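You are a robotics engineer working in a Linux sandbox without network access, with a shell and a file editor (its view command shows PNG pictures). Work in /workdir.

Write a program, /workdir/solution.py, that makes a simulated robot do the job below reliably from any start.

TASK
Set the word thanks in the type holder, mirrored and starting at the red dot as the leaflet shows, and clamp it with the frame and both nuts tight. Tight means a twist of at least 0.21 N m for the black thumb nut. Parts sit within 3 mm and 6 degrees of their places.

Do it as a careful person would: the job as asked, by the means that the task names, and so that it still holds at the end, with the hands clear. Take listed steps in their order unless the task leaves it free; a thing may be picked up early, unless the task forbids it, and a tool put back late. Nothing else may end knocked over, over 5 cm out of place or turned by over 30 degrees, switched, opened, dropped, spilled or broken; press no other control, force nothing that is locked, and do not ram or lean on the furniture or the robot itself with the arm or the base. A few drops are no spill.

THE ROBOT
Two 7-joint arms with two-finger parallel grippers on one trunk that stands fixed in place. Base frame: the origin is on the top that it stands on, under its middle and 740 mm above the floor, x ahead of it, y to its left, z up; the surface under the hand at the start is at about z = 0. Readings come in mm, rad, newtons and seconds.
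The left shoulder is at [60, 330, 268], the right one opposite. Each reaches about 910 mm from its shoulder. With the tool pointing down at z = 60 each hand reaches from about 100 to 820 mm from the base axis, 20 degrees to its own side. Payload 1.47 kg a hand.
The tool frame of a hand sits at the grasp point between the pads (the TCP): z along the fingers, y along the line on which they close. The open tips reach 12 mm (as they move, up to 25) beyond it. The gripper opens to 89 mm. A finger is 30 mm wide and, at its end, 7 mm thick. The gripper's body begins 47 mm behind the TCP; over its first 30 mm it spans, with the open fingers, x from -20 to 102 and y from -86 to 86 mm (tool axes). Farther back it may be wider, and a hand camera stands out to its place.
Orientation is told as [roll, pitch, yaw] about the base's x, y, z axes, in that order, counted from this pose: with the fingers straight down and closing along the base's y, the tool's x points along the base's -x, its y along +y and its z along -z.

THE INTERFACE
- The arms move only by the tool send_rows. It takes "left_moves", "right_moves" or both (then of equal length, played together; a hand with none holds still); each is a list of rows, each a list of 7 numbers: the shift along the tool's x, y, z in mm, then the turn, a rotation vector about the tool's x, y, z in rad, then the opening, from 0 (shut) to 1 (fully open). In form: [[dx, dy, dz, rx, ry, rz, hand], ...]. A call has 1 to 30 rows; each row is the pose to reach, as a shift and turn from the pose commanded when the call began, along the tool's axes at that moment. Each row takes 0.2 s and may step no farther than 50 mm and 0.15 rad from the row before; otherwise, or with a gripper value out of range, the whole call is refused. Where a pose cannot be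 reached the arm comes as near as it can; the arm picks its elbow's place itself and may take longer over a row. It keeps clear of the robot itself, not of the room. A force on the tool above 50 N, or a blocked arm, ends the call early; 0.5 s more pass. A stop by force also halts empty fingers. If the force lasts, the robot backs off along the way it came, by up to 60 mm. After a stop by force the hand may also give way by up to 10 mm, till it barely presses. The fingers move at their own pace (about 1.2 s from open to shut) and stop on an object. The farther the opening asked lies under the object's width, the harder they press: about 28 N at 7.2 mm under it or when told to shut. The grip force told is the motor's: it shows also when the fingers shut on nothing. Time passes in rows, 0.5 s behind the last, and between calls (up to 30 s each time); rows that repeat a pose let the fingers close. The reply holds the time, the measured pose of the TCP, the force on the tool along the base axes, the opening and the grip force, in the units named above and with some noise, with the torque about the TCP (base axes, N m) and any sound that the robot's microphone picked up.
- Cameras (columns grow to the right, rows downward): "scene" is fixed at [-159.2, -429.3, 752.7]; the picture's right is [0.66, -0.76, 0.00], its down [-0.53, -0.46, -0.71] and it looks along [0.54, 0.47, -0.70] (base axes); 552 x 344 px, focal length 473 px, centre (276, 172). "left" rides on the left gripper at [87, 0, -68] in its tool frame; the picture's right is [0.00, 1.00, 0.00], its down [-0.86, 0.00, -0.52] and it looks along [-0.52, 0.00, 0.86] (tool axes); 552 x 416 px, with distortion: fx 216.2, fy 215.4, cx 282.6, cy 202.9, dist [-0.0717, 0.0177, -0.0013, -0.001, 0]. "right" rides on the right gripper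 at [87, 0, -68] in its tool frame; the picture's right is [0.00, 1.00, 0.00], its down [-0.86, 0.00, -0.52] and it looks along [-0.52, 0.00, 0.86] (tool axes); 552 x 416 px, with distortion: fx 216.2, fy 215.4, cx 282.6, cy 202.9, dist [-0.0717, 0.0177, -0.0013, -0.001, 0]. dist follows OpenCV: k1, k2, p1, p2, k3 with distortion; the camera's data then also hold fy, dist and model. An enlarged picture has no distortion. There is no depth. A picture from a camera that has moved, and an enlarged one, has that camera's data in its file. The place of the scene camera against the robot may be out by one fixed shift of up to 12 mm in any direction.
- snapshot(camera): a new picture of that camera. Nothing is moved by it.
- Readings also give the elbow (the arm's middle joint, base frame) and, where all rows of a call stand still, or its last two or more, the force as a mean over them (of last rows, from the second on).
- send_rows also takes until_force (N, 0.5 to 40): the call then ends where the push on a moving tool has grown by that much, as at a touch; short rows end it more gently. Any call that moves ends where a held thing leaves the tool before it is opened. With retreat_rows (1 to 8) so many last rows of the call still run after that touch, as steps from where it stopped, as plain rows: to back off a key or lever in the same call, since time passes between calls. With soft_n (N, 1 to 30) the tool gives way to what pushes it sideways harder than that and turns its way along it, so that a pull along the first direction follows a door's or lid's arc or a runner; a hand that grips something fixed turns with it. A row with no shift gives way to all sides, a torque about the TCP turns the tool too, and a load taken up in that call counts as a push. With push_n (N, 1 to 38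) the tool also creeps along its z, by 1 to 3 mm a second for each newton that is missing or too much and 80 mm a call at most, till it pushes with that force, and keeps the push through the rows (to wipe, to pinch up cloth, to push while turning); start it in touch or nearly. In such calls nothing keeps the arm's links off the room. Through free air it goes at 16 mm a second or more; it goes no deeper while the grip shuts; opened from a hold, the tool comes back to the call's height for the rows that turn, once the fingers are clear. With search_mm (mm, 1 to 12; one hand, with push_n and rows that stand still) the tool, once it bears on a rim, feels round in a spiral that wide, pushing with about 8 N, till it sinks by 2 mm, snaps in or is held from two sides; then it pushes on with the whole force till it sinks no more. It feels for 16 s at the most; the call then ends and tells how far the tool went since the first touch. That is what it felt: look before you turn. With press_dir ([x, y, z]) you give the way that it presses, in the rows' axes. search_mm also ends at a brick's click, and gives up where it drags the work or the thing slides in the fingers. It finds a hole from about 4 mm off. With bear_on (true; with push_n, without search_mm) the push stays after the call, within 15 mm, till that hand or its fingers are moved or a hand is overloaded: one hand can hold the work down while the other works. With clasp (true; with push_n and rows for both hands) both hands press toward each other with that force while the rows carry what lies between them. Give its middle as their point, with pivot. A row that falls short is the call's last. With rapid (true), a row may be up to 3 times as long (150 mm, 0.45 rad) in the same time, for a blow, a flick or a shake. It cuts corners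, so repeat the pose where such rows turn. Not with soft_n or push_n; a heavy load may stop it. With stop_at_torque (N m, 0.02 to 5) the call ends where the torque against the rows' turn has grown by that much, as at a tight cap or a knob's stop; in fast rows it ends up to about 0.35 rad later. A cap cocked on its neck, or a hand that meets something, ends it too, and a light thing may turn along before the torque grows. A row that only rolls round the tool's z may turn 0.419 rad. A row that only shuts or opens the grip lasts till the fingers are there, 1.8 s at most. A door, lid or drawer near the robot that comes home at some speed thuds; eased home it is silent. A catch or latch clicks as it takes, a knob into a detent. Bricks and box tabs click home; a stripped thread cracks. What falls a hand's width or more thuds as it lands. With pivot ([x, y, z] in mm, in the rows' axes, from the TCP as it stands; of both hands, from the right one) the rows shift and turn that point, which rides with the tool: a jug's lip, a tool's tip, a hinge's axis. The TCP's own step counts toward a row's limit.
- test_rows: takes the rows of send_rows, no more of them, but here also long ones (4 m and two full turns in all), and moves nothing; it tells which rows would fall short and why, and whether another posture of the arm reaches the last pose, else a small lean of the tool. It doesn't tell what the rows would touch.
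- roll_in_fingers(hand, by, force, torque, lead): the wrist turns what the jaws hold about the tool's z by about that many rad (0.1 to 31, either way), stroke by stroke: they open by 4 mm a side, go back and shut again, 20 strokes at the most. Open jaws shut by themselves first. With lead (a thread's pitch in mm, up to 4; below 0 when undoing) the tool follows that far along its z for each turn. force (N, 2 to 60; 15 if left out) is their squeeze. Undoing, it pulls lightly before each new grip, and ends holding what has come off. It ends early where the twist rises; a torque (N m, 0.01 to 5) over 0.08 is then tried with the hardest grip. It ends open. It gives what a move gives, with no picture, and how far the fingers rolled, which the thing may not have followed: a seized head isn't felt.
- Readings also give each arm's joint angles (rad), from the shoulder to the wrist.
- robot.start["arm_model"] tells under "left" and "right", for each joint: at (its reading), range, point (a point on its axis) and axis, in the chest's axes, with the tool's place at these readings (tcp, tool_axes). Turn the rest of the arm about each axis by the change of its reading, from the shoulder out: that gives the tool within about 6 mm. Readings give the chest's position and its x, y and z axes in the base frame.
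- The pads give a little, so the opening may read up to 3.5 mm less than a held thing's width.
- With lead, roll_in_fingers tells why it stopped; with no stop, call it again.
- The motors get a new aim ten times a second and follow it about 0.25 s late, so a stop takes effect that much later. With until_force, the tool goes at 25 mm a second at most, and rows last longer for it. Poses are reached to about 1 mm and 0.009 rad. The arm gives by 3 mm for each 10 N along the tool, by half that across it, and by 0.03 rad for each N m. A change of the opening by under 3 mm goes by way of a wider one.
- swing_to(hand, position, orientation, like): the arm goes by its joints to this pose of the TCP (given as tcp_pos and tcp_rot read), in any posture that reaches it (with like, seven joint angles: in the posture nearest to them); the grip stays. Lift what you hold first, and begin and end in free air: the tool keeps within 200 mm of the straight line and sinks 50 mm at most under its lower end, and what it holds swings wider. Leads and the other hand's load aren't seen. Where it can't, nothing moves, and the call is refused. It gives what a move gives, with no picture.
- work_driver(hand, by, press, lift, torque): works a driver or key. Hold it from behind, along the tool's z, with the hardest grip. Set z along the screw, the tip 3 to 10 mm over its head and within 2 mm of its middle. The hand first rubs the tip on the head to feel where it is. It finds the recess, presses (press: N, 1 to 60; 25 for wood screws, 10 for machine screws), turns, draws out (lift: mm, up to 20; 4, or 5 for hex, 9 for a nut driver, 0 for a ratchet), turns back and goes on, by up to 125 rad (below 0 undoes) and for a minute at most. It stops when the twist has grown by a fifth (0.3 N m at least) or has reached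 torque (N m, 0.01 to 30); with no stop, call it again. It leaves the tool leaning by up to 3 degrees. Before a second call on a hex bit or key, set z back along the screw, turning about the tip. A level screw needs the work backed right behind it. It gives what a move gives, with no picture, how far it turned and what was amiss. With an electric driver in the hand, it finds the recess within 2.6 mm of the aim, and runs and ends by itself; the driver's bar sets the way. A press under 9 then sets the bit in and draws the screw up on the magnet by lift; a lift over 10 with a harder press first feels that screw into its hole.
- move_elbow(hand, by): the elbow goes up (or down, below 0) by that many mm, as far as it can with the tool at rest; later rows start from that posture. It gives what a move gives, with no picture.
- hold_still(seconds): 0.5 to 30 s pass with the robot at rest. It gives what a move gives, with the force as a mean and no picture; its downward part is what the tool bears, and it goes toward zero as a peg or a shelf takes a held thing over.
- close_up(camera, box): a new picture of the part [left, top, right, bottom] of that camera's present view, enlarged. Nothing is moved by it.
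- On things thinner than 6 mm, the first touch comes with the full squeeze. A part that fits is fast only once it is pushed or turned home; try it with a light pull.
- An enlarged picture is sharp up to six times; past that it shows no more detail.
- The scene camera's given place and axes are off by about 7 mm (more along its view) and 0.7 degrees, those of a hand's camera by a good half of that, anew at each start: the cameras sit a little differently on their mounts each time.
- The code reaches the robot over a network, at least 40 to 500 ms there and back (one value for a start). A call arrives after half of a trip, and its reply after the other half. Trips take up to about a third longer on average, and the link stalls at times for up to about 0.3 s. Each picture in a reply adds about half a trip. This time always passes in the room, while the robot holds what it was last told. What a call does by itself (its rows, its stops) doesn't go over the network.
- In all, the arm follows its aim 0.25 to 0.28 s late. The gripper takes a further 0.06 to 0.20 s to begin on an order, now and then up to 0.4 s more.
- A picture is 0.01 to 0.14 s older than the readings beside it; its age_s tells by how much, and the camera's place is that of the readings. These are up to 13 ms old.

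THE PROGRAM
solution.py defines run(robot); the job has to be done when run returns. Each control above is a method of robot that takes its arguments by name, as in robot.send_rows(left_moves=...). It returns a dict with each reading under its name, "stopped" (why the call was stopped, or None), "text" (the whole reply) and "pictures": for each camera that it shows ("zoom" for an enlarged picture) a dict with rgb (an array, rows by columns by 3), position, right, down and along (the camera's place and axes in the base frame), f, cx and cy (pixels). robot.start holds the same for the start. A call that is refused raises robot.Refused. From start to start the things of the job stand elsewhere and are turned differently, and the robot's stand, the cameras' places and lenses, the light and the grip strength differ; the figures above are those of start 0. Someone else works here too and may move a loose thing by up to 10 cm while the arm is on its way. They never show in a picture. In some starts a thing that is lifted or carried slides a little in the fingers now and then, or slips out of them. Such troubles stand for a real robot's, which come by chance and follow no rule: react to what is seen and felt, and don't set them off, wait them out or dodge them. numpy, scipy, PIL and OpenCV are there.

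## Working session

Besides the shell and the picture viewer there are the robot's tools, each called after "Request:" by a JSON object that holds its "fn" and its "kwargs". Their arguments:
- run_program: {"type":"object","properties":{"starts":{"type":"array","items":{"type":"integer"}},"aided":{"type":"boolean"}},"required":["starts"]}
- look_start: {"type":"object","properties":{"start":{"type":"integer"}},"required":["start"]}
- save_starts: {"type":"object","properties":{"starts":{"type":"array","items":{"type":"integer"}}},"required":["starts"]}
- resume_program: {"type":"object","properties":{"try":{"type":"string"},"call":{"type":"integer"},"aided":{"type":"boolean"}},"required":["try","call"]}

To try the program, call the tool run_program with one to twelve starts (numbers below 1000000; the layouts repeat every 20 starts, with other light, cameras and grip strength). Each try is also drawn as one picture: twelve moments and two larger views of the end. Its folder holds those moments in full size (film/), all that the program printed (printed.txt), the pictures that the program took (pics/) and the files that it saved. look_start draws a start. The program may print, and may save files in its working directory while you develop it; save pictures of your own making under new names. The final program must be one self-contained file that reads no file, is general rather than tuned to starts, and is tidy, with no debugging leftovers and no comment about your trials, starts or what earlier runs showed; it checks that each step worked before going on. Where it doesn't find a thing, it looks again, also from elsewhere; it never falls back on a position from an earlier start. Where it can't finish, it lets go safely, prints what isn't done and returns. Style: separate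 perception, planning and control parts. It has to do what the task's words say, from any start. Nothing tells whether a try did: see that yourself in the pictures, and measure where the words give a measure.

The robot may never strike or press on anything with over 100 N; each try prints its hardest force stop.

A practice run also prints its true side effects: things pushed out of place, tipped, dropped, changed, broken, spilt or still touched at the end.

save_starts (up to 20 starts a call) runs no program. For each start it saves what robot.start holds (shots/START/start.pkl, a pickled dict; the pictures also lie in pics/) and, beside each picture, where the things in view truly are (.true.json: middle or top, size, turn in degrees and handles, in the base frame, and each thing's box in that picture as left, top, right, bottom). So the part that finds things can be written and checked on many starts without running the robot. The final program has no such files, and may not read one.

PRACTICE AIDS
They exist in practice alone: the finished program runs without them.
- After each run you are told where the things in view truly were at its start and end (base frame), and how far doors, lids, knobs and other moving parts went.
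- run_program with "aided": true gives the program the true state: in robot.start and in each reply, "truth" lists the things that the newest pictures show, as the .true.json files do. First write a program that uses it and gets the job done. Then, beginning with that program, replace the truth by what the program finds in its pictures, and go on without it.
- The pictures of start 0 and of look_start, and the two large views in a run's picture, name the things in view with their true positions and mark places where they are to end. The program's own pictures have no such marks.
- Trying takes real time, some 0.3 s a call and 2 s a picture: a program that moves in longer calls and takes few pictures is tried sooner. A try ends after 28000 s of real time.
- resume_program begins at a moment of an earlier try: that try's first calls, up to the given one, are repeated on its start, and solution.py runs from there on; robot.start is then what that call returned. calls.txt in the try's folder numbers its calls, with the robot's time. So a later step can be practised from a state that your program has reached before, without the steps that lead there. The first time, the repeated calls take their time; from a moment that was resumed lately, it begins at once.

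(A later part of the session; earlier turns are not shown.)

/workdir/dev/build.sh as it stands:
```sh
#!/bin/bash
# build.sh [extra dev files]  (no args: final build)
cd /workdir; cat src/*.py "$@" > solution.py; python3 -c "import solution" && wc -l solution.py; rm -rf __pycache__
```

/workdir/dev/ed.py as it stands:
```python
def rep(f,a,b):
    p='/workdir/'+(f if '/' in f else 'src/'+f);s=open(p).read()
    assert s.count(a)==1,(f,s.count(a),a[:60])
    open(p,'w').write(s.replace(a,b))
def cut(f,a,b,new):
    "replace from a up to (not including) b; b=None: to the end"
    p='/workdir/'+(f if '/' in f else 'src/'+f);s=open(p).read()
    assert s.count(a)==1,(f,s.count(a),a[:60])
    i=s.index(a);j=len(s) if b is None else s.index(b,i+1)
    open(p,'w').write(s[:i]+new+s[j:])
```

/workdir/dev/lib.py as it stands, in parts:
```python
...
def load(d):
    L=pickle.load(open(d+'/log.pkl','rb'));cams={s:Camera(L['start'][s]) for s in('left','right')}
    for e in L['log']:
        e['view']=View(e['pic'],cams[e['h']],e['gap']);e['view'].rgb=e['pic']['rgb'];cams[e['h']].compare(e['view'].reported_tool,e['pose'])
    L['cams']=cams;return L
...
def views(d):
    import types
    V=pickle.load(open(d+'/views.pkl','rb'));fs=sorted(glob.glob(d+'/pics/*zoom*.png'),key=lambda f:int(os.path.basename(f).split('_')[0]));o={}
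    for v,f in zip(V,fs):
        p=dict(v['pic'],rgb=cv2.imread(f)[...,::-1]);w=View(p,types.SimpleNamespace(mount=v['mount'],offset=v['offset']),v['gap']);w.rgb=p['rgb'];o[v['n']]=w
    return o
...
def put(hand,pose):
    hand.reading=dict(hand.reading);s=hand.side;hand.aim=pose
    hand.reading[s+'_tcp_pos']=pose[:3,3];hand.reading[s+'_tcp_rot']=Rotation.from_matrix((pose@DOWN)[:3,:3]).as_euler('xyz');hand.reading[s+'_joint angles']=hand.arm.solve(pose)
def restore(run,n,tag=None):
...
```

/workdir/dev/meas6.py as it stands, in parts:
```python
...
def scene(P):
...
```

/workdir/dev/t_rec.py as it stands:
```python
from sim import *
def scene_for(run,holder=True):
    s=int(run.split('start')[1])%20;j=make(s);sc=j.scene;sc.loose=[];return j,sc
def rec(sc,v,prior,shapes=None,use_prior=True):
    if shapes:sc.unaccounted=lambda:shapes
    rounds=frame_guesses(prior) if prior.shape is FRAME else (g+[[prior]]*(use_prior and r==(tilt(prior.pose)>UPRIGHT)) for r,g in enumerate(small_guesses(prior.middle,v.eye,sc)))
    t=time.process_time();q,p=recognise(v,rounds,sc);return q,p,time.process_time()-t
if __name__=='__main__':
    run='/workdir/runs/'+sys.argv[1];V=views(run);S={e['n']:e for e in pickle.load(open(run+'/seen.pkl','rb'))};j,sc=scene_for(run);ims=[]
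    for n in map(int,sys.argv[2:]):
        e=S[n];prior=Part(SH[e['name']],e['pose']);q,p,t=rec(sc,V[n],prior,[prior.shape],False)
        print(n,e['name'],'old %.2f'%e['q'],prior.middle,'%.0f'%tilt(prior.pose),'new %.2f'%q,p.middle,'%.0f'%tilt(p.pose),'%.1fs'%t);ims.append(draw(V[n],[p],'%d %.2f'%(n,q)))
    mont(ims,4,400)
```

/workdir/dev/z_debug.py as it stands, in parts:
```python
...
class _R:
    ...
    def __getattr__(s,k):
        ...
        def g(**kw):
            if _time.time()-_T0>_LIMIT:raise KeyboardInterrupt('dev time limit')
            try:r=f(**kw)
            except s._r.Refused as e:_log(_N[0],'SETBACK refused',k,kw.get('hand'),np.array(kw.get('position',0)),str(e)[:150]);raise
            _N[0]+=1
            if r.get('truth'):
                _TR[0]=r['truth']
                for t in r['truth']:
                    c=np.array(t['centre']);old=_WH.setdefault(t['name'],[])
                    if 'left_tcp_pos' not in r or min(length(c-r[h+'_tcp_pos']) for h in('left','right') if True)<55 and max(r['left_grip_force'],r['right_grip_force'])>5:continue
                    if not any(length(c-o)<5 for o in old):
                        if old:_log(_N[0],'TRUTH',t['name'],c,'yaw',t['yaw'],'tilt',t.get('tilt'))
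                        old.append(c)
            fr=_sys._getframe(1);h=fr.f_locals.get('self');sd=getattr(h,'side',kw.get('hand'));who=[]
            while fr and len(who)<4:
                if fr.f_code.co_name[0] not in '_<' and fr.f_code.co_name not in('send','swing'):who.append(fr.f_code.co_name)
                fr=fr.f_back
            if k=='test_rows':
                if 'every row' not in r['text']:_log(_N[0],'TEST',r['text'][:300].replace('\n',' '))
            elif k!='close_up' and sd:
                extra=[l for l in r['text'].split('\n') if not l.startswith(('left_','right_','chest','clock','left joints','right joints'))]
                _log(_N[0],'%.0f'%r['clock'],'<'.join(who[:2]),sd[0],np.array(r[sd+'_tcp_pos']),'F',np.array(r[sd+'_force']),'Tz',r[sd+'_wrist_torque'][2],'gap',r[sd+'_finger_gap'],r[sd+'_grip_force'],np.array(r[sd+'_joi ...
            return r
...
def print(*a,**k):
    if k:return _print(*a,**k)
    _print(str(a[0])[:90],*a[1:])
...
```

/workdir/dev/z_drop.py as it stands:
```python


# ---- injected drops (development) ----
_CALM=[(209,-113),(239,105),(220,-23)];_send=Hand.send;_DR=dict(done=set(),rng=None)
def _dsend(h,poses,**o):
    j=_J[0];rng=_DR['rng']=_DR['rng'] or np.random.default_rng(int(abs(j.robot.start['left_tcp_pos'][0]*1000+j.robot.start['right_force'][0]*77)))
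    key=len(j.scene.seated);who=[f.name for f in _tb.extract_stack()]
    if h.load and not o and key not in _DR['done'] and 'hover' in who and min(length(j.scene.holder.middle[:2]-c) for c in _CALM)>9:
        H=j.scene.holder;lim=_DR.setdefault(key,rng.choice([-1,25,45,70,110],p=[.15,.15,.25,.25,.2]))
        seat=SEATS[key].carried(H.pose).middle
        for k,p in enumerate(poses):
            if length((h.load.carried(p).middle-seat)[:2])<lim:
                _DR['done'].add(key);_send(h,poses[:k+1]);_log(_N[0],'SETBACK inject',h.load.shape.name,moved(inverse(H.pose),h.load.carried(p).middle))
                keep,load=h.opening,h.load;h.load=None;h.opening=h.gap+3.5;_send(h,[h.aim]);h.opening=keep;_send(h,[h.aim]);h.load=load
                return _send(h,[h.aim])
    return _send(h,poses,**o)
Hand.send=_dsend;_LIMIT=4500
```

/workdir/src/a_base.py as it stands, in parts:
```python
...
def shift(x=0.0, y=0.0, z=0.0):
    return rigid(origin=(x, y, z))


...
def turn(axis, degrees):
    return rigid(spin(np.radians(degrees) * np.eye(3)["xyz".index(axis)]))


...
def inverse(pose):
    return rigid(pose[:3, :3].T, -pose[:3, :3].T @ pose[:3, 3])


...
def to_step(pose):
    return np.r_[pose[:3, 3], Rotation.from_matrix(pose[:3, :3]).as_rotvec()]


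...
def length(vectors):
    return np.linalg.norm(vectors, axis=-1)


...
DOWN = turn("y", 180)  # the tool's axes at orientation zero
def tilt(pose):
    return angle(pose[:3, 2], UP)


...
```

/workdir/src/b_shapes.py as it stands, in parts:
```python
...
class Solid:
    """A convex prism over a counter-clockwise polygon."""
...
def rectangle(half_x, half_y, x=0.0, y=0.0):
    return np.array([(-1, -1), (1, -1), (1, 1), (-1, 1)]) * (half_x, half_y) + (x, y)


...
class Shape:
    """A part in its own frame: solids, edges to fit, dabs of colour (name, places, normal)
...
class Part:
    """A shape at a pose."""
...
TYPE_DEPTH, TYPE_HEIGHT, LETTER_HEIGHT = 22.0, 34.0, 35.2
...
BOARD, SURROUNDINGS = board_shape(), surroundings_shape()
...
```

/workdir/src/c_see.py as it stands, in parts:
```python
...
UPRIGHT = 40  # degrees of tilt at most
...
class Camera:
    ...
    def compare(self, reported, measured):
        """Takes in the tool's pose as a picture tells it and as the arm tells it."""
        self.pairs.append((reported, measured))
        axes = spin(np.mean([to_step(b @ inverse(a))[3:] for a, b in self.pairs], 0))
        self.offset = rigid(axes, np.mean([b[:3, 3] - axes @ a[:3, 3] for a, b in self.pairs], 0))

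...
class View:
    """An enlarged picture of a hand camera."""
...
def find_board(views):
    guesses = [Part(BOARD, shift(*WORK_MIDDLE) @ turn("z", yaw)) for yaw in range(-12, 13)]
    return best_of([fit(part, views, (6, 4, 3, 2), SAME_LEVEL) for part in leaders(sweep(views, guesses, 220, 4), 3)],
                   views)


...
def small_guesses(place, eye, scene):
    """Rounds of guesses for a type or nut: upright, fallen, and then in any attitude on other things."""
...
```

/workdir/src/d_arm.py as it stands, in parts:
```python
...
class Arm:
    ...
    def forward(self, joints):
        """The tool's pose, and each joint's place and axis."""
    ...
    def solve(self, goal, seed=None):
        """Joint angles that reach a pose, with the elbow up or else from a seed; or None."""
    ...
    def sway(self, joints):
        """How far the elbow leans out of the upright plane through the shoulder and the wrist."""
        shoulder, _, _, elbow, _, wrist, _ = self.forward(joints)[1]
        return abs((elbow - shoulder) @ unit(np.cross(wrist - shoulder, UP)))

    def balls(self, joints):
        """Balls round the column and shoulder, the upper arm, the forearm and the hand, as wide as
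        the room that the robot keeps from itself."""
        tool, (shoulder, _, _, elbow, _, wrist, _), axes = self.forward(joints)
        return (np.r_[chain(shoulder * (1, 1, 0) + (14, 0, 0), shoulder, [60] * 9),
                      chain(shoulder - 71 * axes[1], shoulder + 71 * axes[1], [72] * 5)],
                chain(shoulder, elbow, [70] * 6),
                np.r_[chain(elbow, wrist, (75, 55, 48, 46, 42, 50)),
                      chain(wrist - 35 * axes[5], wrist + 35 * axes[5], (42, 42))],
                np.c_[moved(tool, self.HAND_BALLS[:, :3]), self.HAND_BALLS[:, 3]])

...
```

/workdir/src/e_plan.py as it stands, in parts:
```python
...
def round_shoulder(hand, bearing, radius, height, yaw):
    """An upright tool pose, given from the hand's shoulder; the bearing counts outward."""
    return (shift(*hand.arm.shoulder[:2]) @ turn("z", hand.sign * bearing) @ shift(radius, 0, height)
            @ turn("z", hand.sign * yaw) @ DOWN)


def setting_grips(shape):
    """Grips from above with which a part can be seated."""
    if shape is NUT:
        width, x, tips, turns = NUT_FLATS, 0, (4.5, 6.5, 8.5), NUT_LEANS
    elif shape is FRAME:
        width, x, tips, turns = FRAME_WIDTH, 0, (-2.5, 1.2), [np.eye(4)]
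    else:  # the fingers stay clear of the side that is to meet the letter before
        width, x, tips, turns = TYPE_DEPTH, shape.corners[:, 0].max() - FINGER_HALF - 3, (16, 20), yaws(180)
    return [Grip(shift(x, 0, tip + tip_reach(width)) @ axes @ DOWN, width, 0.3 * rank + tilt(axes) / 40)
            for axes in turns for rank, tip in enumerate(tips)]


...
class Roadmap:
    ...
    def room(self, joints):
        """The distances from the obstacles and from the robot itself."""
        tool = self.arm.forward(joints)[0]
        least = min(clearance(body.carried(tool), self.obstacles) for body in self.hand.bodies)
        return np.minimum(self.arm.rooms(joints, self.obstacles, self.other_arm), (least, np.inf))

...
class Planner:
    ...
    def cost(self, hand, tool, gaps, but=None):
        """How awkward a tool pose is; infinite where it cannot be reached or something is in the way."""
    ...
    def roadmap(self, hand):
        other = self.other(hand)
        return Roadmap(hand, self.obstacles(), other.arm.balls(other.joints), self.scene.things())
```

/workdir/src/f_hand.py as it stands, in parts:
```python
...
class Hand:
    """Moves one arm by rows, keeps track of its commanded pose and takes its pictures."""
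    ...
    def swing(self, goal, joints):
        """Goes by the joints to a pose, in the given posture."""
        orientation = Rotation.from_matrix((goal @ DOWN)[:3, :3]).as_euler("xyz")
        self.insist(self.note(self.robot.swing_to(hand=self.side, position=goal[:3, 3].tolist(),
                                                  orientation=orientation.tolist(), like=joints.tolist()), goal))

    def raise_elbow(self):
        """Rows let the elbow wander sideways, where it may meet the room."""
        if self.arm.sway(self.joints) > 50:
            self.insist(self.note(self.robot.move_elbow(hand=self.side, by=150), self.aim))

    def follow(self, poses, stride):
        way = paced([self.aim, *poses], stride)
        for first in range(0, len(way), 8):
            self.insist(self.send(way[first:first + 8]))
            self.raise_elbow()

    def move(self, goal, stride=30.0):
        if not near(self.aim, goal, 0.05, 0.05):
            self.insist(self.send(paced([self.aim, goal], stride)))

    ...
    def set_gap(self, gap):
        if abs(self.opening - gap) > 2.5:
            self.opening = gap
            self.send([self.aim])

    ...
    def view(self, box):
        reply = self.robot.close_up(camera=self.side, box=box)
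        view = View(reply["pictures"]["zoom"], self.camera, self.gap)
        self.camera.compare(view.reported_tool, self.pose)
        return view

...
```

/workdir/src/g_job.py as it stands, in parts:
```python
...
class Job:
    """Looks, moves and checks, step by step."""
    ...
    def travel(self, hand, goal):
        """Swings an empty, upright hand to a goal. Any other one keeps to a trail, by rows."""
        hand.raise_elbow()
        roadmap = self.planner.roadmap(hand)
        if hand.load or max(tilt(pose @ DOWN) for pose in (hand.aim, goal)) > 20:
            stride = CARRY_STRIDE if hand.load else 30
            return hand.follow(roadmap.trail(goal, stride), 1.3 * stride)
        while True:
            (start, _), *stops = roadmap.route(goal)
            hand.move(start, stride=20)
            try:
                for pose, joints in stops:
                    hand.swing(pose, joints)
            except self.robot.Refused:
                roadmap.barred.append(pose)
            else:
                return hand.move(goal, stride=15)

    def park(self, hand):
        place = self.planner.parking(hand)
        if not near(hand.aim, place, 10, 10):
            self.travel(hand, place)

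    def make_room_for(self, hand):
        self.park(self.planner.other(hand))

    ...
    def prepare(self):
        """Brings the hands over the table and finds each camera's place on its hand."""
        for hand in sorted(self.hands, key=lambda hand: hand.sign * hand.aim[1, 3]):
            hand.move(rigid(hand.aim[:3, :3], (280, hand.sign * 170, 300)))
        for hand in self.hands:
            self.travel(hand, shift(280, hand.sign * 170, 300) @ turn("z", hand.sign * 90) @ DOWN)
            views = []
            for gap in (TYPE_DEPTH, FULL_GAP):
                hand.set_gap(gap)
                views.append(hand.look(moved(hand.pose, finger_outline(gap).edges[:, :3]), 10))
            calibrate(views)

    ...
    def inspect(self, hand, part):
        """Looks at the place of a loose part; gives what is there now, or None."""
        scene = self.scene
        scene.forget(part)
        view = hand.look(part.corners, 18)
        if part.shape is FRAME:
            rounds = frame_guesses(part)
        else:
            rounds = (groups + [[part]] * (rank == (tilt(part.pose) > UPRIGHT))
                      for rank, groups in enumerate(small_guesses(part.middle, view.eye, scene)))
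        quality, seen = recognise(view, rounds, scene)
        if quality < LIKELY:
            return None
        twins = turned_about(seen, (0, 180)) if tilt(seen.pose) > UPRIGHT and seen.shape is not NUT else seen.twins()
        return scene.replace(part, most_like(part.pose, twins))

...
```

```bash
cd /workdir; cat > /tmp/e.py <<'E'
exec(open('/workdir/dev/ed.py').read())
cut('f_hand.py','    def raise_elbow(self):','    def follow(','''    def right_elbow(self):
        """Rows let the elbow wander sideways, where it may meet the room. Short swings bring it back."""
        with suppress(self.robot.Refused):
            for joints in self.arm.righting(self.aim, self.joints):
                self.swing(self.aim, joints)

''')
rep('f_hand.py','self.raise_elbow()','self.right_elbow()')
rep('g_job.py','''        hand.raise_elbow()
        roadmap''','''        hand.right_elbow()
        roadmap''')
rep('g_job.py','''            hand.raise_elbow()
''','')
rep('d_arm.py','''    def balls(self, joints):''','''    def righting(self, tool, joints):
        """Postures, close to each other, that lead from one with a leaning elbow to the upright one."""
        upright = self.solve(tool) if self.sway(joints) > 40 else None
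        if upright is None or abs(upright - joints)[3:].max() > 1.5:
            return []
        seeds = np.linspace(joints, upright, int(abs(upright - joints).max() / 0.3) + 2)[1:]
        return list(itertools.takewhile(lambda posture: posture is not None, (self.solve(tool, seed) for seed in seeds)))

    def balls(self, joints):''')
rep('g_job.py','''            rounds = (groups + [[part]] * (rank == (tilt(part.pose) > UPRIGHT))
                      for rank, groups in enumerate(small_guesses(part.middle, view.eye, scene)))''','''            own_rank = 0 if tilt(part.pose) < UPRIGHT else 1
            rounds = (groups + [[part]] if rank == own_rank else groups
                      for rank, groups in enumerate(small_guesses(part.middle, view.eye, scene)))''')
cut('g_job.py','''        for hand in sorted(self.hands, key=lambda hand: hand.sign * hand.aim[1, 3]):
            hand.move(rigid''','            views = []','''        places = {hand: shift(280, hand.sign * 170, 300) @ turn("z", hand.sign * 90) @ DOWN for hand in self.innermost_first()}
        for hand, place in places.items():
            joints = np.r_[hand.arm.solve(place)[:6], hand.joints[6]]  # the hand turns only once it has room
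            hand.swing(hand.arm.forward(joints)[0], joints)
        for hand, place in places.items():
            self.travel(hand, place)
''')
rep('g_job.py','''        for hand in sorted(self.hands, key=lambda hand: hand.sign * hand.aim[1, 3]):
            self.travel''','''        for hand in self.innermost_first():
            self.travel''')
rep('g_job.py','''    def make_room_for(self, hand):''','''    def innermost_first(self):
        return sorted(self.hands, key=lambda hand: hand.sign * hand.aim[1, 3])

    def make_room_for(self, hand):''')
E
python3 /tmp/e.py; grep -n "rank ==" dev/t_rec.py
cat > dev/x_elbow.py <<'E'

np.set_printoptions(precision=2,suppress=True,linewidth=200)
def run(robot):
    F=open('log.txt','w')
    def log(*a):print(*a,file=F,flush=True)
    j=Job(robot);L,R=j.hands;re=Hand.right_elbow
    def _re(h):
        s=h.arm.sway(h.joints);Q=[h.joints]+h.arm.righting(h.aim,h.joints);t=h.reading['clock']
        dev=[length((h.arm.forward((a+b)/2)[0]-h.arm.forward(b)[0])[:3,3]) for a,b in zip(Q,Q[1:])]
        re(h)
        if s>40:log('   sway %d>%d'%(s,h.arm.sway(h.joints)),np.array(dev),'t %.1f'%(h.reading['clock']-t),'err',to_step(inverse(h.aim)@h.pose)[:3],h.joints[:3])
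    Hand.right_elbow=_re
    j.prepare();log('prepared',L.joints,R.joints)
    t=[t for t in robot.start['truth'] if 'board' in t['name']][0]
    j.scene.board=Part(BOARD,shift(*t['centre'][:2]));pl=j.planner
    j.scene.loose=[Part(Shape('x',[Solid(rectangle(200,400),0,50)]),shift(350,0))]
    if abs(t['centre'][1]-5)>1:return
    j.park(R);rng=np.random.default_rng(1)
    for k in range(10):
        while True:
            goal=shift(rng.uniform(150,450),rng.uniform(-50,350),rng.uniform(110,130))@turn('z',rng.uniform(0,360))@turn('y',rng.uniform(-50,50))@DOWN
            if pl.cost(L,goal,(30,))<2:break
        log('goal',goal[:3,3],tilt(goal@DOWN))
        try:L.set_gap(30);j.travel(L,goal)
        except Setback as e:log(e)
E
dev/build.sh dev/x_elbow.py
```

```text
2075 solution.py
```

Request:
{"fn": "run_program", "kwargs": {"starts": [0,68,98,5], "aided": true}}

```text
start 0: the program ran to its end; ended at 178 s after 75 calls; force stops 0; side effects: none; picture: runs/030_start0/film.png
truly, at the start (base frame, mm): type holder middle [322.0, 4.0, 30.0], turned -88.0 degrees; letter t type middle [357.0, 155.0, 25.0], turned 7.0 degrees; letter h type middle [266.0, -173.0, 25.0], turned 129.0 degrees; letter a type middle [288.0, 214.0, 25.0], turned 137.0 degrees; letter n type middle [331.0, -203.0, 25.0], turned 18.0 degrees; letter k type middle [422.0, 245.0, 25.0], turned -11.0 degrees; letter s type middle [221.0, 236.0, 25.0], turned -110.0 degrees; blue clamp frame middle [447.0, 8.0, 21.0], turned -88.0 degrees; black thumb nut middle [398.0, -148.0, 15.0], turned 16.0 degrees; black thumb nut middle [408.0, -269.0, 15.0], turned -13.0 degrees; type project board middle [362.0, 5.0, 9.0], turned -88.0 degrees; leaflet middle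 [639.0, -3.0, 133.0], turned -90.0 degrees
truly, at the end (base frame, mm): type holder middle [322.0, 4.0, 30.0], turned -88.0 degrees; letter t type middle [357.0, 155.0, 25.0], turned 7.0 degrees; letter h type middle [266.0, -173.0, 25.0], turned 129.0 degrees; letter a type middle [288.0, 214.0, 25.0], turned 137.0 degrees; letter n type middle [331.0, -203.0, 25.0], turned 18.0 degrees; letter k type middle [422.0, 245.0, 25.0], turned -11.0 degrees; letter s type middle [221.0, 236.0, 25.0], turned -110.0 degrees; blue clamp frame middle [447.0, 8.0, 21.0], turned -88.0 degrees; black thumb nut middle [398.0, -148.0, 15.0], turned 16.0 degrees; black thumb nut middle [408.0, -269.0, 15.0], turned -13.0 degrees; type project board middle [362.0, 5.0, 9.0], turned -88.0 degrees; leaflet middle [639.0, -3.0, 133.0], turned -90.0 degrees

start 68: the program ran to its end; ended at 24 s after 16 calls; force stops 0; side effects: none; picture: runs/030_start68/film.png
truly, at the start (base frame, mm): type holder middle [289.0, 126.0, 30.0], turned 117.0 degrees; letter t type middle [327.0, 288.0, 25.0], turned 19.0 degrees; letter h type middle [281.0, -37.0, 25.0], turned 86.0 degrees; letter a type middle [276.0, 291.0, 25.0], turned 28.0 degrees; letter n type middle [176.0, -251.0, 17.0], turned -105.0 degrees; letter k type middle [403.0, 332.0, 25.0], turned 81.0 degrees; letter s type middle [279.0, 375.0, 25.0], turned -157.0 degrees; blue clamp frame middle [453.0, 105.0, 21.0], turned -89.0 degrees; black thumb nut middle [405.0, -116.0, 15.0], turned 40.0 degrees; black thumb nut middle [337.0, -266.0, 7.0], turned -118.0 degrees; leaflet middle [640.0, 64.0, 133.0], turned -89.0 degrees; type project board middle [368.0, 104.0, 9.0], turned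 -89.0 degrees
truly, at the end (base frame, mm): type holder middle [289.0, 126.0, 30.0], turned 117.0 degrees; letter t type middle [327.0, 288.0, 25.0], turned 19.0 degrees; letter h type middle [281.0, -37.0, 25.0], turned 86.0 degrees; letter a type middle [276.0, 291.0, 25.0], turned 28.0 degrees; letter n type middle [176.0, -251.0, 17.0], turned -105.0 degrees; letter k type middle [403.0, 332.0, 25.0], turned 81.0 degrees; letter s type middle [279.0, 375.0, 25.0], turned -157.0 degrees; blue clamp frame middle [453.0, 105.0, 21.0], turned -89.0 degrees; black thumb nut middle [405.0, -116.0, 15.0], turned 40.0 degrees; black thumb nut middle [337.0, -266.0, 7.0], turned -118.0 degrees; type project board middle [368.0, 104.0, 9.0], turned -89.0 degrees; leaflet middle [640.0, 64.0, 133.0], turned -89.0 degrees

start 98: the program crashed; ended at 4 s after 2 calls; force stops 1, the hardest at 50 N; side effects: none; picture: runs/030_start98/film.png
truly, at the start (base frame, mm): type holder middle [220.0, -23.0, 30.0], turned 87.0 degrees; letter t type middle [290.0, 184.0, 25.0], turned -172.0 degrees; letter h type middle [177.0, -216.0, 25.0], turned 45.0 degrees; letter a type middle [183.0, 211.0, 25.0], turned -169.0 degrees; letter n type middle [227.0, -340.0, 17.0], turned 164.0 degrees; letter k type middle [288.0, 283.0, 25.0], turned 83.0 degrees; letter s type middle [97.0, 234.0, 8.0], turned -162.0 degrees; blue clamp frame middle [355.0, -10.0, 21.0], turned -90.0 degrees; black thumb nut middle [297.0, -154.0, 15.0], turned 147.0 degrees; black thumb nut middle [313.0, -244.0, 15.0], turned 108.0 degrees; leaflet middle [538.0, -62.0, 133.0], turned -89.0 degrees; type project board middle [270.0, -10.0, 9.0], turned -90.0 degrees
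truly, at the end (base frame, mm): type holder middle [220.0, -23.0, 30.0], turned 87.0 degrees; letter t type middle [290.0, 184.0, 25.0], turned -172.0 degrees; letter h type middle [177.0, -216.0, 25.0], turned 45.0 degrees; letter a type middle [183.0, 211.0, 25.0], turned -169.0 degrees; letter n type middle [227.0, -340.0, 17.0], turned 164.0 degrees; letter k type middle [288.0, 283.0, 25.0], turned 83.0 degrees; letter s type middle [97.0, 234.0, 8.0], turned -162.0 degrees; blue clamp frame middle [355.0, -10.0, 21.0], turned -90.0 degrees; black thumb nut middle [297.0, -154.0, 15.0], turned 147.0 degrees; black thumb nut middle [313.0, -244.0, 15.0], turned 108.0 degrees; type project board middle [270.0, -10.0, 9.0], turned -90.0 degrees; leaflet middle [538.0, -62.0, 133.0], turned -89.0 degrees
Traceback (most recent call last):
  File "solution.py", line 2063, in run
    j.prepare();log('prepared',L.joints,R.joints)
    ~~~~~~~~~^^
  File "solution.py", line 1637, in prepare
    hand.swing(hand.arm.forward(joints)[0], joints)
    ~~~~~~~~~~^^^^^^^^^^^^^^^^^^^^^^^^^^^^^^^^^^^^^
  File "solution.py", line 1499, in swing
    self.insist(self.note(self.robot.swing_to(hand=self.side, position=goal[:3, 3].tolist(),
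    ~~~~~~~~~~~^^^^^^^^^^^^^^^^^^^^^^^^^^^^^^^^^^^^^^^^^^^^^^^^^^^^^^^^^^^^^^^^^^^^^^^^^^^^^
  File "solution.py", line 1483, in insist
    raise Setback(f"the {self.side} hand's move ended early ({reason})")
<run_path>.Setback: the right hand's move ended early (stopped (right hand): the force on the tool passed its limit at 50 N (the readings are from after the stop); the commanded pose is now the measured one)

start 5: the program ran to its end; ended at 30 s after 16 calls; force stops 0; side effects: none; picture: runs/030_start5/film.png
truly, at the start (base frame, mm): type holder middle [209.0, -113.0, 28.0], turned -120.0 degrees; letter t type middle [385.0, 96.0, 25.0], turned 144.0 degrees; letter h type middle [339.0, -250.0, 25.0], turned -156.0 degrees; letter a type middle [294.0, 117.0, 25.0], turned -36.0 degrees; letter n type middle [251.0, -304.0, 25.0], turned 60.0 degrees; letter k type middle [360.0, 158.0, 25.0], turned 47.0 degrees; letter s type middle [414.0, 246.0, 17.0], turned -91.0 degrees; blue clamp frame middle [455.0, -110.0, 21.0], turned -90.0 degrees; black thumb nut middle [390.0, -255.0, 15.0], turned 106.0 degrees; black thumb nut middle [365.0, -347.0, 15.0], turned 81.0 degrees; leaflet middle [635.0, -125.0, 133.0], turned -91.0 degrees; type project board middle [370.0, -110.0, 9.0], turned -90.0 degrees
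truly, at the end (base frame, mm): type holder middle [209.0, -113.0, 28.0], turned -120.0 degrees; letter t type middle [385.0, 96.0, 25.0], turned 144.0 degrees; letter h type middle [339.0, -250.0, 25.0], turned -156.0 degrees; letter a type middle [294.0, 117.0, 25.0], turned -36.0 degrees; letter n type middle [251.0, -304.0, 25.0], turned 60.0 degrees; letter k type middle [360.0, 158.0, 25.0], turned 47.0 degrees; letter s type middle [414.0, 246.0, 17.0], turned -91.0 degrees; blue clamp frame middle [455.0, -110.0, 21.0], turned -90.0 degrees; black thumb nut middle [390.0, -255.0, 15.0], turned 106.0 degrees; black thumb nut middle [365.0, -347.0, 15.0], turned 81.0 degrees; type project board middle [370.0, -110.0, 9.0], turned -90.0 degrees; leaflet middle [635.0, -125.0, 133.0], turned -91.0 degrees
```

```bash
cd /workdir; cat runs/030_start0/log.txt; cat runs/030_start98/calls.txt | cut -c1-400; ls runs/030_start98/film
```

```text
prepared [ 0.62 -0.72  0.01  2.45  0.    1.42 -0.95] [ 0.62 -0.72  0.    2.44  0.    1.42 -0.95]
goal [376.05 165.26 116.59] 19.680517070835496
goal [286.05   3.62 118.06] 23.768665955815045
goal [375.11  62.16 119.7 ] 46.16571936637867
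goal [304.82  -3.65 122.47] 11.300330105304123
goal [342.4  291.05 121.86] 33.988152103140855
   sway 41>1 [0.85 0.7 ] t 2.9 err [ 0.35 -0.14 -0.07] [ 0.39 -0.26 -0.02]
   sway 65>5 [1.43 0.83] t 3.0 err [-0.26 -0.04 -0.59] [-0.21 -0.38 -0.04]
goal [302.85 154.36 125.06] 31.962671911927675
goal [354.99 264.84 113.83] 30.867607394279997
   sway 47>1 [0.8  0.48] t 2.8 err [ 0.13  0.22 -0.1 ] [ 0.04 -0.41  0.01]
goal [232.21 -47.16 122.91] 33.556921650027405
   sway 60>3 [1.43 1.03 0.59] t 4.4 err [0.03 0.23 0.52] [1.25 0.36 0.04]
goal [195.16 142.88 127.89] 8.950206208404817
   sway 53>7 [0.84] t 1.5 err [-0.27 -0.31  0.14] [ 1.02 -0.76  0.03]
goal [348.11  48.22 125.37] 33.1274834664461
   sway 71>1 [1.49] t 1.5 err [ 0.05 -0.53 -0.34] [ 0.9  -0.77  0.01]
   sway 46>0 [1.24] t 1.5 err [ 0.46  0.39 -0.32] [ 0.79 -0.56  0.  ]
1 1.9 s swing_to
2 4.1 s swing_to
00_0s.png
01_0s.png
02_0s.png
03_0s.png
04_0s.png
05_0s.png
06_4s.png
07_4s.png
08_4s.png
09_4s.png
10_4s.png
11_4s.png
```

View /workdir/runs/030_start98/film.png

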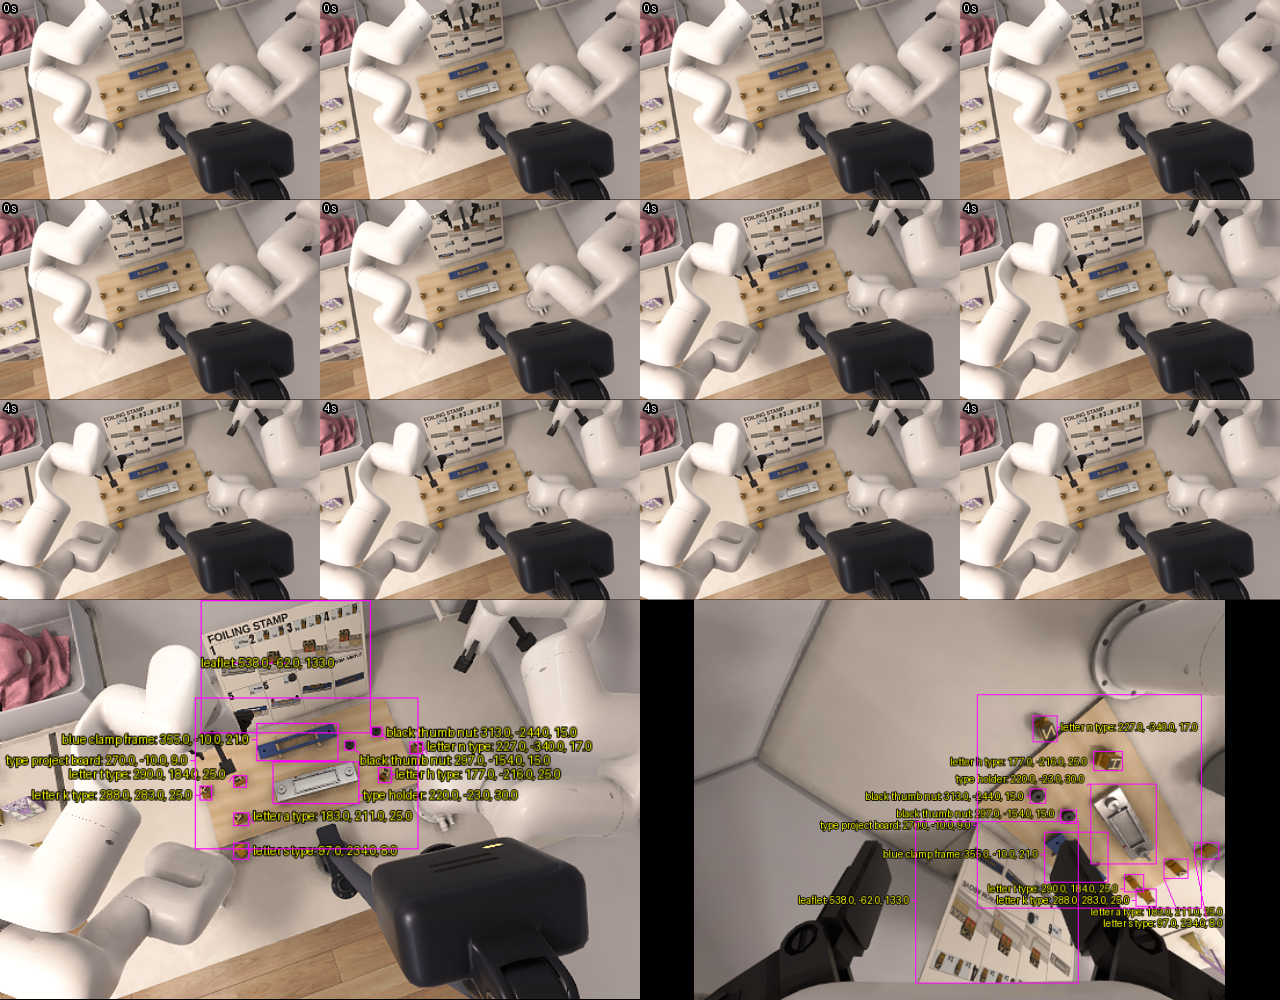

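```bash
cd /workdir; python3 - <<'E'
import pickle
V=pickle.load(open('runs/025_start54/views.pkl','rb'))
print([ (v['n'],round(v['pic']['f']),round(v['pic']['cx']),round(v['pic']['cy'])) for v in V[:8]])
E
ls runs/025_start54/pics | head -8; python3 -c "
import cv2,glob
for f in sorted(glob.glob('/workdir/runs/025_start54/pics/*zoom*.png'))[:7]:print(f,cv2.imread(f).shape)"
cat > dev/t_start2.py <<'E'
exec(open('/workdir/dev/lib.py').read())
import json,types
for s in sorted(map(int,os.listdir('shots'))):
    st=pickle.load(open('shots/%d/start.pkl'%s,'rb'))
    T={}
    for f in glob.glob('shots/%d/pics/*.true.json'%s):
        d=json.load(open(f))
        for t in (d if isinstance(d,list) else d.get('things',d)):T[t['name']]=t
    b=T['type project board'];b=b.get('centre',b.get('top'));out=[]
    j=Job(types.SimpleNamespace(start=st));vs=[]
    for h in j.hands:
        p=dict(st['pictures'][h.side]);K=np.array([[195.,0,282],[0,195,203],[0,0,1]])
        p.update(rgb=cv2.undistort(p['rgb'],h.camera.lens,h.camera.distortion,None,K),f=195,cx=282,cy=203);v=View(p,h.camera,h.gap);h.camera.compare(v.reported_tool,h.pose);vs.append(v)
    q,B=find_board(vs);print(s,'%.2f'%q,B.middle-b,'%.1f'%np.degrees(to_step(B.pose)[5]),T['type project board']['yaw'])
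E
time python3 dev/t_start2.py
```

```text
[(6, 664, 277, -19), (9, 405, 277, 24), (13, 664, 277, -19), (16, 405, 277, 24), (20, 201, 281, 202), (22, 201, 281, 202), (23, 649, -222, 192), (24, 731, 406, 190)]
000_left.json
000_left.png
000_right.json
000_right.png
000_scene.json
000_scene.png
008_zoom.json
008_zoom.png
/workdir/runs/025_start54/pics/008_zoom.png (417, 552, 3)
/workdir/runs/025_start54/pics/012_zoom.png (417, 552, 3)
/workdir/runs/025_start54/pics/017_zoom.png (417, 552, 3)
/workdir/runs/025_start54/pics/021_zoom.png (417, 552, 3)
/workdir/runs/025_start54/pics/027_zoom.png (417, 552, 3)
/workdir/runs/025_start54/pics/029_zoom.png (417, 552, 3)
/workdir/runs/025_start54/pics/030_zoom.png (417, 552, 3)
0 0.59 [-2.99 -1.65 -5.01] 1.1 -88.0
1 0.70 [-0.8  -2.41 -4.98] 0.5 -90.0
2 0.76 [-3.45  1.08 -4.96] 0.0 -90.0
3 0.48 [77.34 -1.7  -5.  ] 0.1 -90.0
4 0.79 [-1.46 -6.06 -4.98] 0.4 -90.0
5 0.32 [63.67 -1.6  -4.98] 1.1 -90.0
6 0.67 [-1.03 -2.37 -5.01] 0.2 -90.0
7 0.56 [-2.66 -1.03 -5.01] -0.9 -91.0
8 0.72 [-0.8   0.95 -5.02] 0.3 -89.0
9 0.60 [15.81  0.09 -5.  ] 1.2 -90.0
10 0.67 [ 3.76 -7.7  -5.  ] 0.1 -90.0
11 0.67 [-0.68 -6.46 -4.98] -0.8 -91.0
12 0.53 [ 2.52 -3.72 -5.  ] -0.1 -89.0
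13 0.43 [103.74   1.67  -5.01] 0.5 -90.0
14 0.62 [ 3.47 -3.48 -5.  ] 0.0 -90.0
15 0.37 [26.38 -0.37 -5.  ] -0.2 -90.0
16 0.57 [-1.45  0.07 -4.96] 0.2 -90.0
17 0.55 [ 1.24 -2.75 -4.99] -0.0 -91.0
18 0.81 [ 5.12 -0.17 -5.02] -0.4 -90.0
19 0.58 [24.48  2.01 -5.  ] -0.3 -90.0
60 0.36 [14.42  0.25 -4.99] 0.0 -88.0
63 0.73 [ 3.97 -0.36 -4.98] -0.2 -90.0
65 0.53 [-2.41 -0.9  -4.98] 0.2 -90.0
66 0.47 [89.49  0.62 -4.98] 0.3 -90.0
68 0.88 [ 3.77 -0.55 -5.01] 0.9 -89.0
70 0.52 [25.43  1.01 -4.99] -0.3 -90.0
73 0.51 [32.64  1.79 -5.  ] -0.5 -90.0
74 0.85 [ 1.93  1.6  -4.96] 0.0 -90.0
75 0.50 [79.78 -3.74 -5.01] 0.5 -90.0
76 0.36 [21.67  3.48 -5.  ] -3.3 -90.0
77 0.83 [ 0.02 -0.89 -4.99] -1.4 -91.0
78 0.53 [-2.86 -4.05 -4.98] 0.2 -90.0
79 0.39 [68.8  -5.63 -4.99] 0.5 -90.0
83 0.50 [16.1  -1.27 -5.01] 2.8 -90.0
85 0.71 [ 2.98  3.72 -5.01] -0.0 -90.0
88 0.80 [-1.21 -1.65 -4.97] 0.2 -89.0
90 0.38 [98.56 -0.17 -5.01] 0.7 -90.0
93 0.53 [30.04 -0.26 -5.01] 0.2 -90.0
98 0.88 [ 1.72 -3.18 -5.01] 0.3 -90.0
99 0.39 [79.53  0.81 -4.99] -0.1 -90.0
real	0m8.179s
user	0m15.061s
sys	0m0.402s
```

```bash
cd /workdir; cat > /tmp/e.py <<'E'
exec(open('/workdir/dev/ed.py').read())
rep('e_plan.py','''def setting_grips(shape):''','''def first_postures(hand):
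    """The way to the table while the room is still unknown: close round the shoulder, without turning the wrist."""
    x, y, _ = hand.aim[:3, 3] - hand.arm.shoulder
    outward = hand.sign * np.degrees(np.arctan2(y, x))
    drawn_in = [(outward, 230), (-15, 230)] if outward > -15 else []
    return [np.r_[hand.arm.solve(round_shoulder(hand, bearing, radius, 300, 0))[:6], hand.joints[6]]
            for bearing, radius in (*drawn_in, (-36, 272))]


def setting_grips(shape):''')
cut('g_job.py','''        places = {hand: shift(280''','            views = []','''        for hand in self.innermost_first():
            hand.set_gap(TYPE_DEPTH)
            for joints in first_postures(hand):
                hand.swing(hand.arm.forward(joints)[0], joints)
        for hand in self.hands:
            self.travel(hand, shift(*hand.aim[:3, 3]) @ turn("z", hand.sign * 90) @ DOWN)
''')
E
python3 /tmp/e.py
cat > dev/t_start.py <<'E'
exec(open('/workdir/dev/lib.py').read())
import json,types
SURROUNDINGS=Shape('s',[SURROUNDINGS.solids[0],Solid(rectangle(900, 50, y=-715), 0, 900)]+[Solid(rectangle(140, 200, 255, side * 555), 325, 480) for side in(-1,1)])
for s in sorted(map(int,os.listdir('shots'))):
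    st=pickle.load(open('shots/%d/start.pkl'%s,'rb'))
    T={}
    for f in glob.glob('shots/%d/pics/*.true.json'%s):
        d=json.load(open(f))
        for t in (d if isinstance(d,list) else d.get('things',d)):T[t['name']]=t
    b=T['type project board'];b=b.get('centre',b.get('top'));out=[]
    j=Job(types.SimpleNamespace(start=st));j.scene.board=Part(BOARD,shift(*b[:2]))
    for h in j.innermost_first():
        h.reading=dict(h.reading);h.reading[h.side+'_finger_gap']=22;rm=j.planner.roadmap(h);P=[h.joints]+first_postures(h)
        Q=np.vstack([np.linspace(a,b,12) for a,b in zip(P,P[1:])]);R=np.array([rm.room(k) for k in Q])
        if R.min()<30:out.append('%s %3d>%3d>%3d %3d'%(h.side[0],R[0,0],R[:,0].min(),R[-1,0],R[:,1].min()))
        put(h,h.arm.forward(P[-1])[0]);h.reading[h.side+'_joint angles']=P[-1]
    if out:print(s,' | '.join(out))
E
python3 dev/t_start.py
```

```text
3 r  16> 16> 30  97
5 r   3>  3> 30  84
6 r  27> 27> 30 133
9 r  20> 20> 30  85
10 r  23> 17> 30 124
18 r   3>  3> 30  90
19 r  29> 29> 30 126
63 r  13> 13> 30  90
65 r   5>  5> 30  91
66 r  23> 23> 30 133
75 r   7>  7> 30 133
76 r  27> 27> 30  94
78 r  13> 13> 30  92
83 r  17> 17> 30  95
90 r  30> 28> 30 123
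98 r  22> 22> 30 105
```

```bash
cd /workdir; dev/build.sh dev/z_debug.py dev/z_drop.py
```

```text
2173 solution.py
```

Request:
{"fn": "run_program", "kwargs": {"starts": [53,98], "aided": true}}

```text
start 53: the program ran to its end; ended at 1130 s after 608 calls; force stops 0; side effects: none; picture: runs/031_start53/film.png
truly, at the start (base frame, mm): type holder middle [239.0, 105.0, 30.0], turned 139.0 degrees; letter t type middle [381.0, 262.0, 25.0], turned -58.0 degrees; letter h type middle [202.0, -61.0, 25.0], turned 76.0 degrees; letter a type middle [317.0, 294.0, 25.0], turned 51.0 degrees; letter n type middle [303.0, -143.0, 25.0], turned -159.0 degrees; letter k type middle [388.0, 339.0, 25.0], turned 13.0 degrees; letter s type middle [207.0, 448.0, 17.0], turned -109.0 degrees; blue clamp frame middle [405.0, 90.0, 21.0], turned -90.0 degrees; black thumb nut middle [380.0, -103.0, 15.0], turned 66.0 degrees; black thumb nut middle [381.0, -182.0, 15.0], turned 8.0 degrees; leaflet middle [588.0, 70.0, 133.0], turned -91.0 degrees; type project board middle [320.0, 90.0, 9.0], turned -90.0 degrees
truly, at the end (base frame, mm): type holder middle [237.0, 107.0, 30.0], turned 138.0 degrees; letter t type middle [198.0, 142.0, 37.0], turned 138.0 degrees; letter h type middle [214.0, 128.0, 37.0], turned -42.0 degrees; letter a type middle [231.0, 113.0, 37.0], turned 138.0 degrees; letter n type middle [247.0, 98.0, 37.0], turned -42.0 degrees; letter k type middle [262.0, 84.0, 37.0], turned 138.0 degrees; letter s type middle [276.0, 72.0, 37.0], turned 138.0 degrees; blue clamp frame middle [237.0, 107.0, 34.0], turned -42.0 degrees; black thumb nut middle [312.0, 40.0, 44.0], turned 41.0 degrees; black thumb nut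 middle [163.0, 174.0, 44.0], turned -142.0 degrees
Setback: the letter K is no longer where it was.
The word is set and clamped.

start 98: the program ran to its end; ended at 2228 s after 978 calls; force stops 0; side effects: none; picture: runs/031_start98/film.png
truly, at the start (base frame, mm): type holder middle [220.0, -23.0, 30.0], turned 87.0 degrees; letter t type middle [290.0, 184.0, 25.0], turned -172.0 degrees; letter h type middle [177.0, -216.0, 25.0], turned 45.0 degrees; letter a type middle [183.0, 211.0, 25.0], turned -169.0 degrees; letter n type middle [227.0, -340.0, 17.0], turned 164.0 degrees; letter k type middle [288.0, 283.0, 25.0], turned 83.0 degrees; letter s type middle [97.0, 234.0, 8.0], turned -162.0 degrees; blue clamp frame middle [355.0, -10.0, 21.0], turned -90.0 degrees; black thumb nut middle [297.0, -154.0, 15.0], turned 147.0 degrees; black thumb nut middle [313.0, -244.0, 15.0], turned 108.0 degrees; leaflet middle [538.0, -62.0, 133.0], turned -89.0 degrees; type project board middle [270.0, -10.0, 9.0], turned -90.0 degrees
truly, at the end (base frame, mm): type holder middle [219.0, -23.0, 30.0], turned 87.0 degrees; letter t type middle [221.0, 30.0, 37.0], turned 87.0 degrees; letter h type middle [220.0, 9.0, 37.0], turned -93.0 degrees; letter a type middle [219.0, -14.0, 37.0], turned 87.0 degrees; letter n type middle [218.0, -36.0, 37.0], turned -93.0 degrees; letter k type middle [217.0, -56.0, 37.0], turned 87.0 degrees; letter s type middle [216.0, -74.0, 37.0], turned -93.0 degrees; blue clamp frame middle [218.0, -23.0, 34.0], turned -93.0 degrees; black thumb nut middle [214.0, -123.0, 44.0], turned 143.0 degrees; black thumb nut middle [224.0, 77.0, 44.0], turned 144.0 degrees
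Setback: the letter H has slipped out of the fingers.
Setback: no free way for the left hand.
Setback: the frame has slipped out of the fingers.
The word is set and clamped.
```

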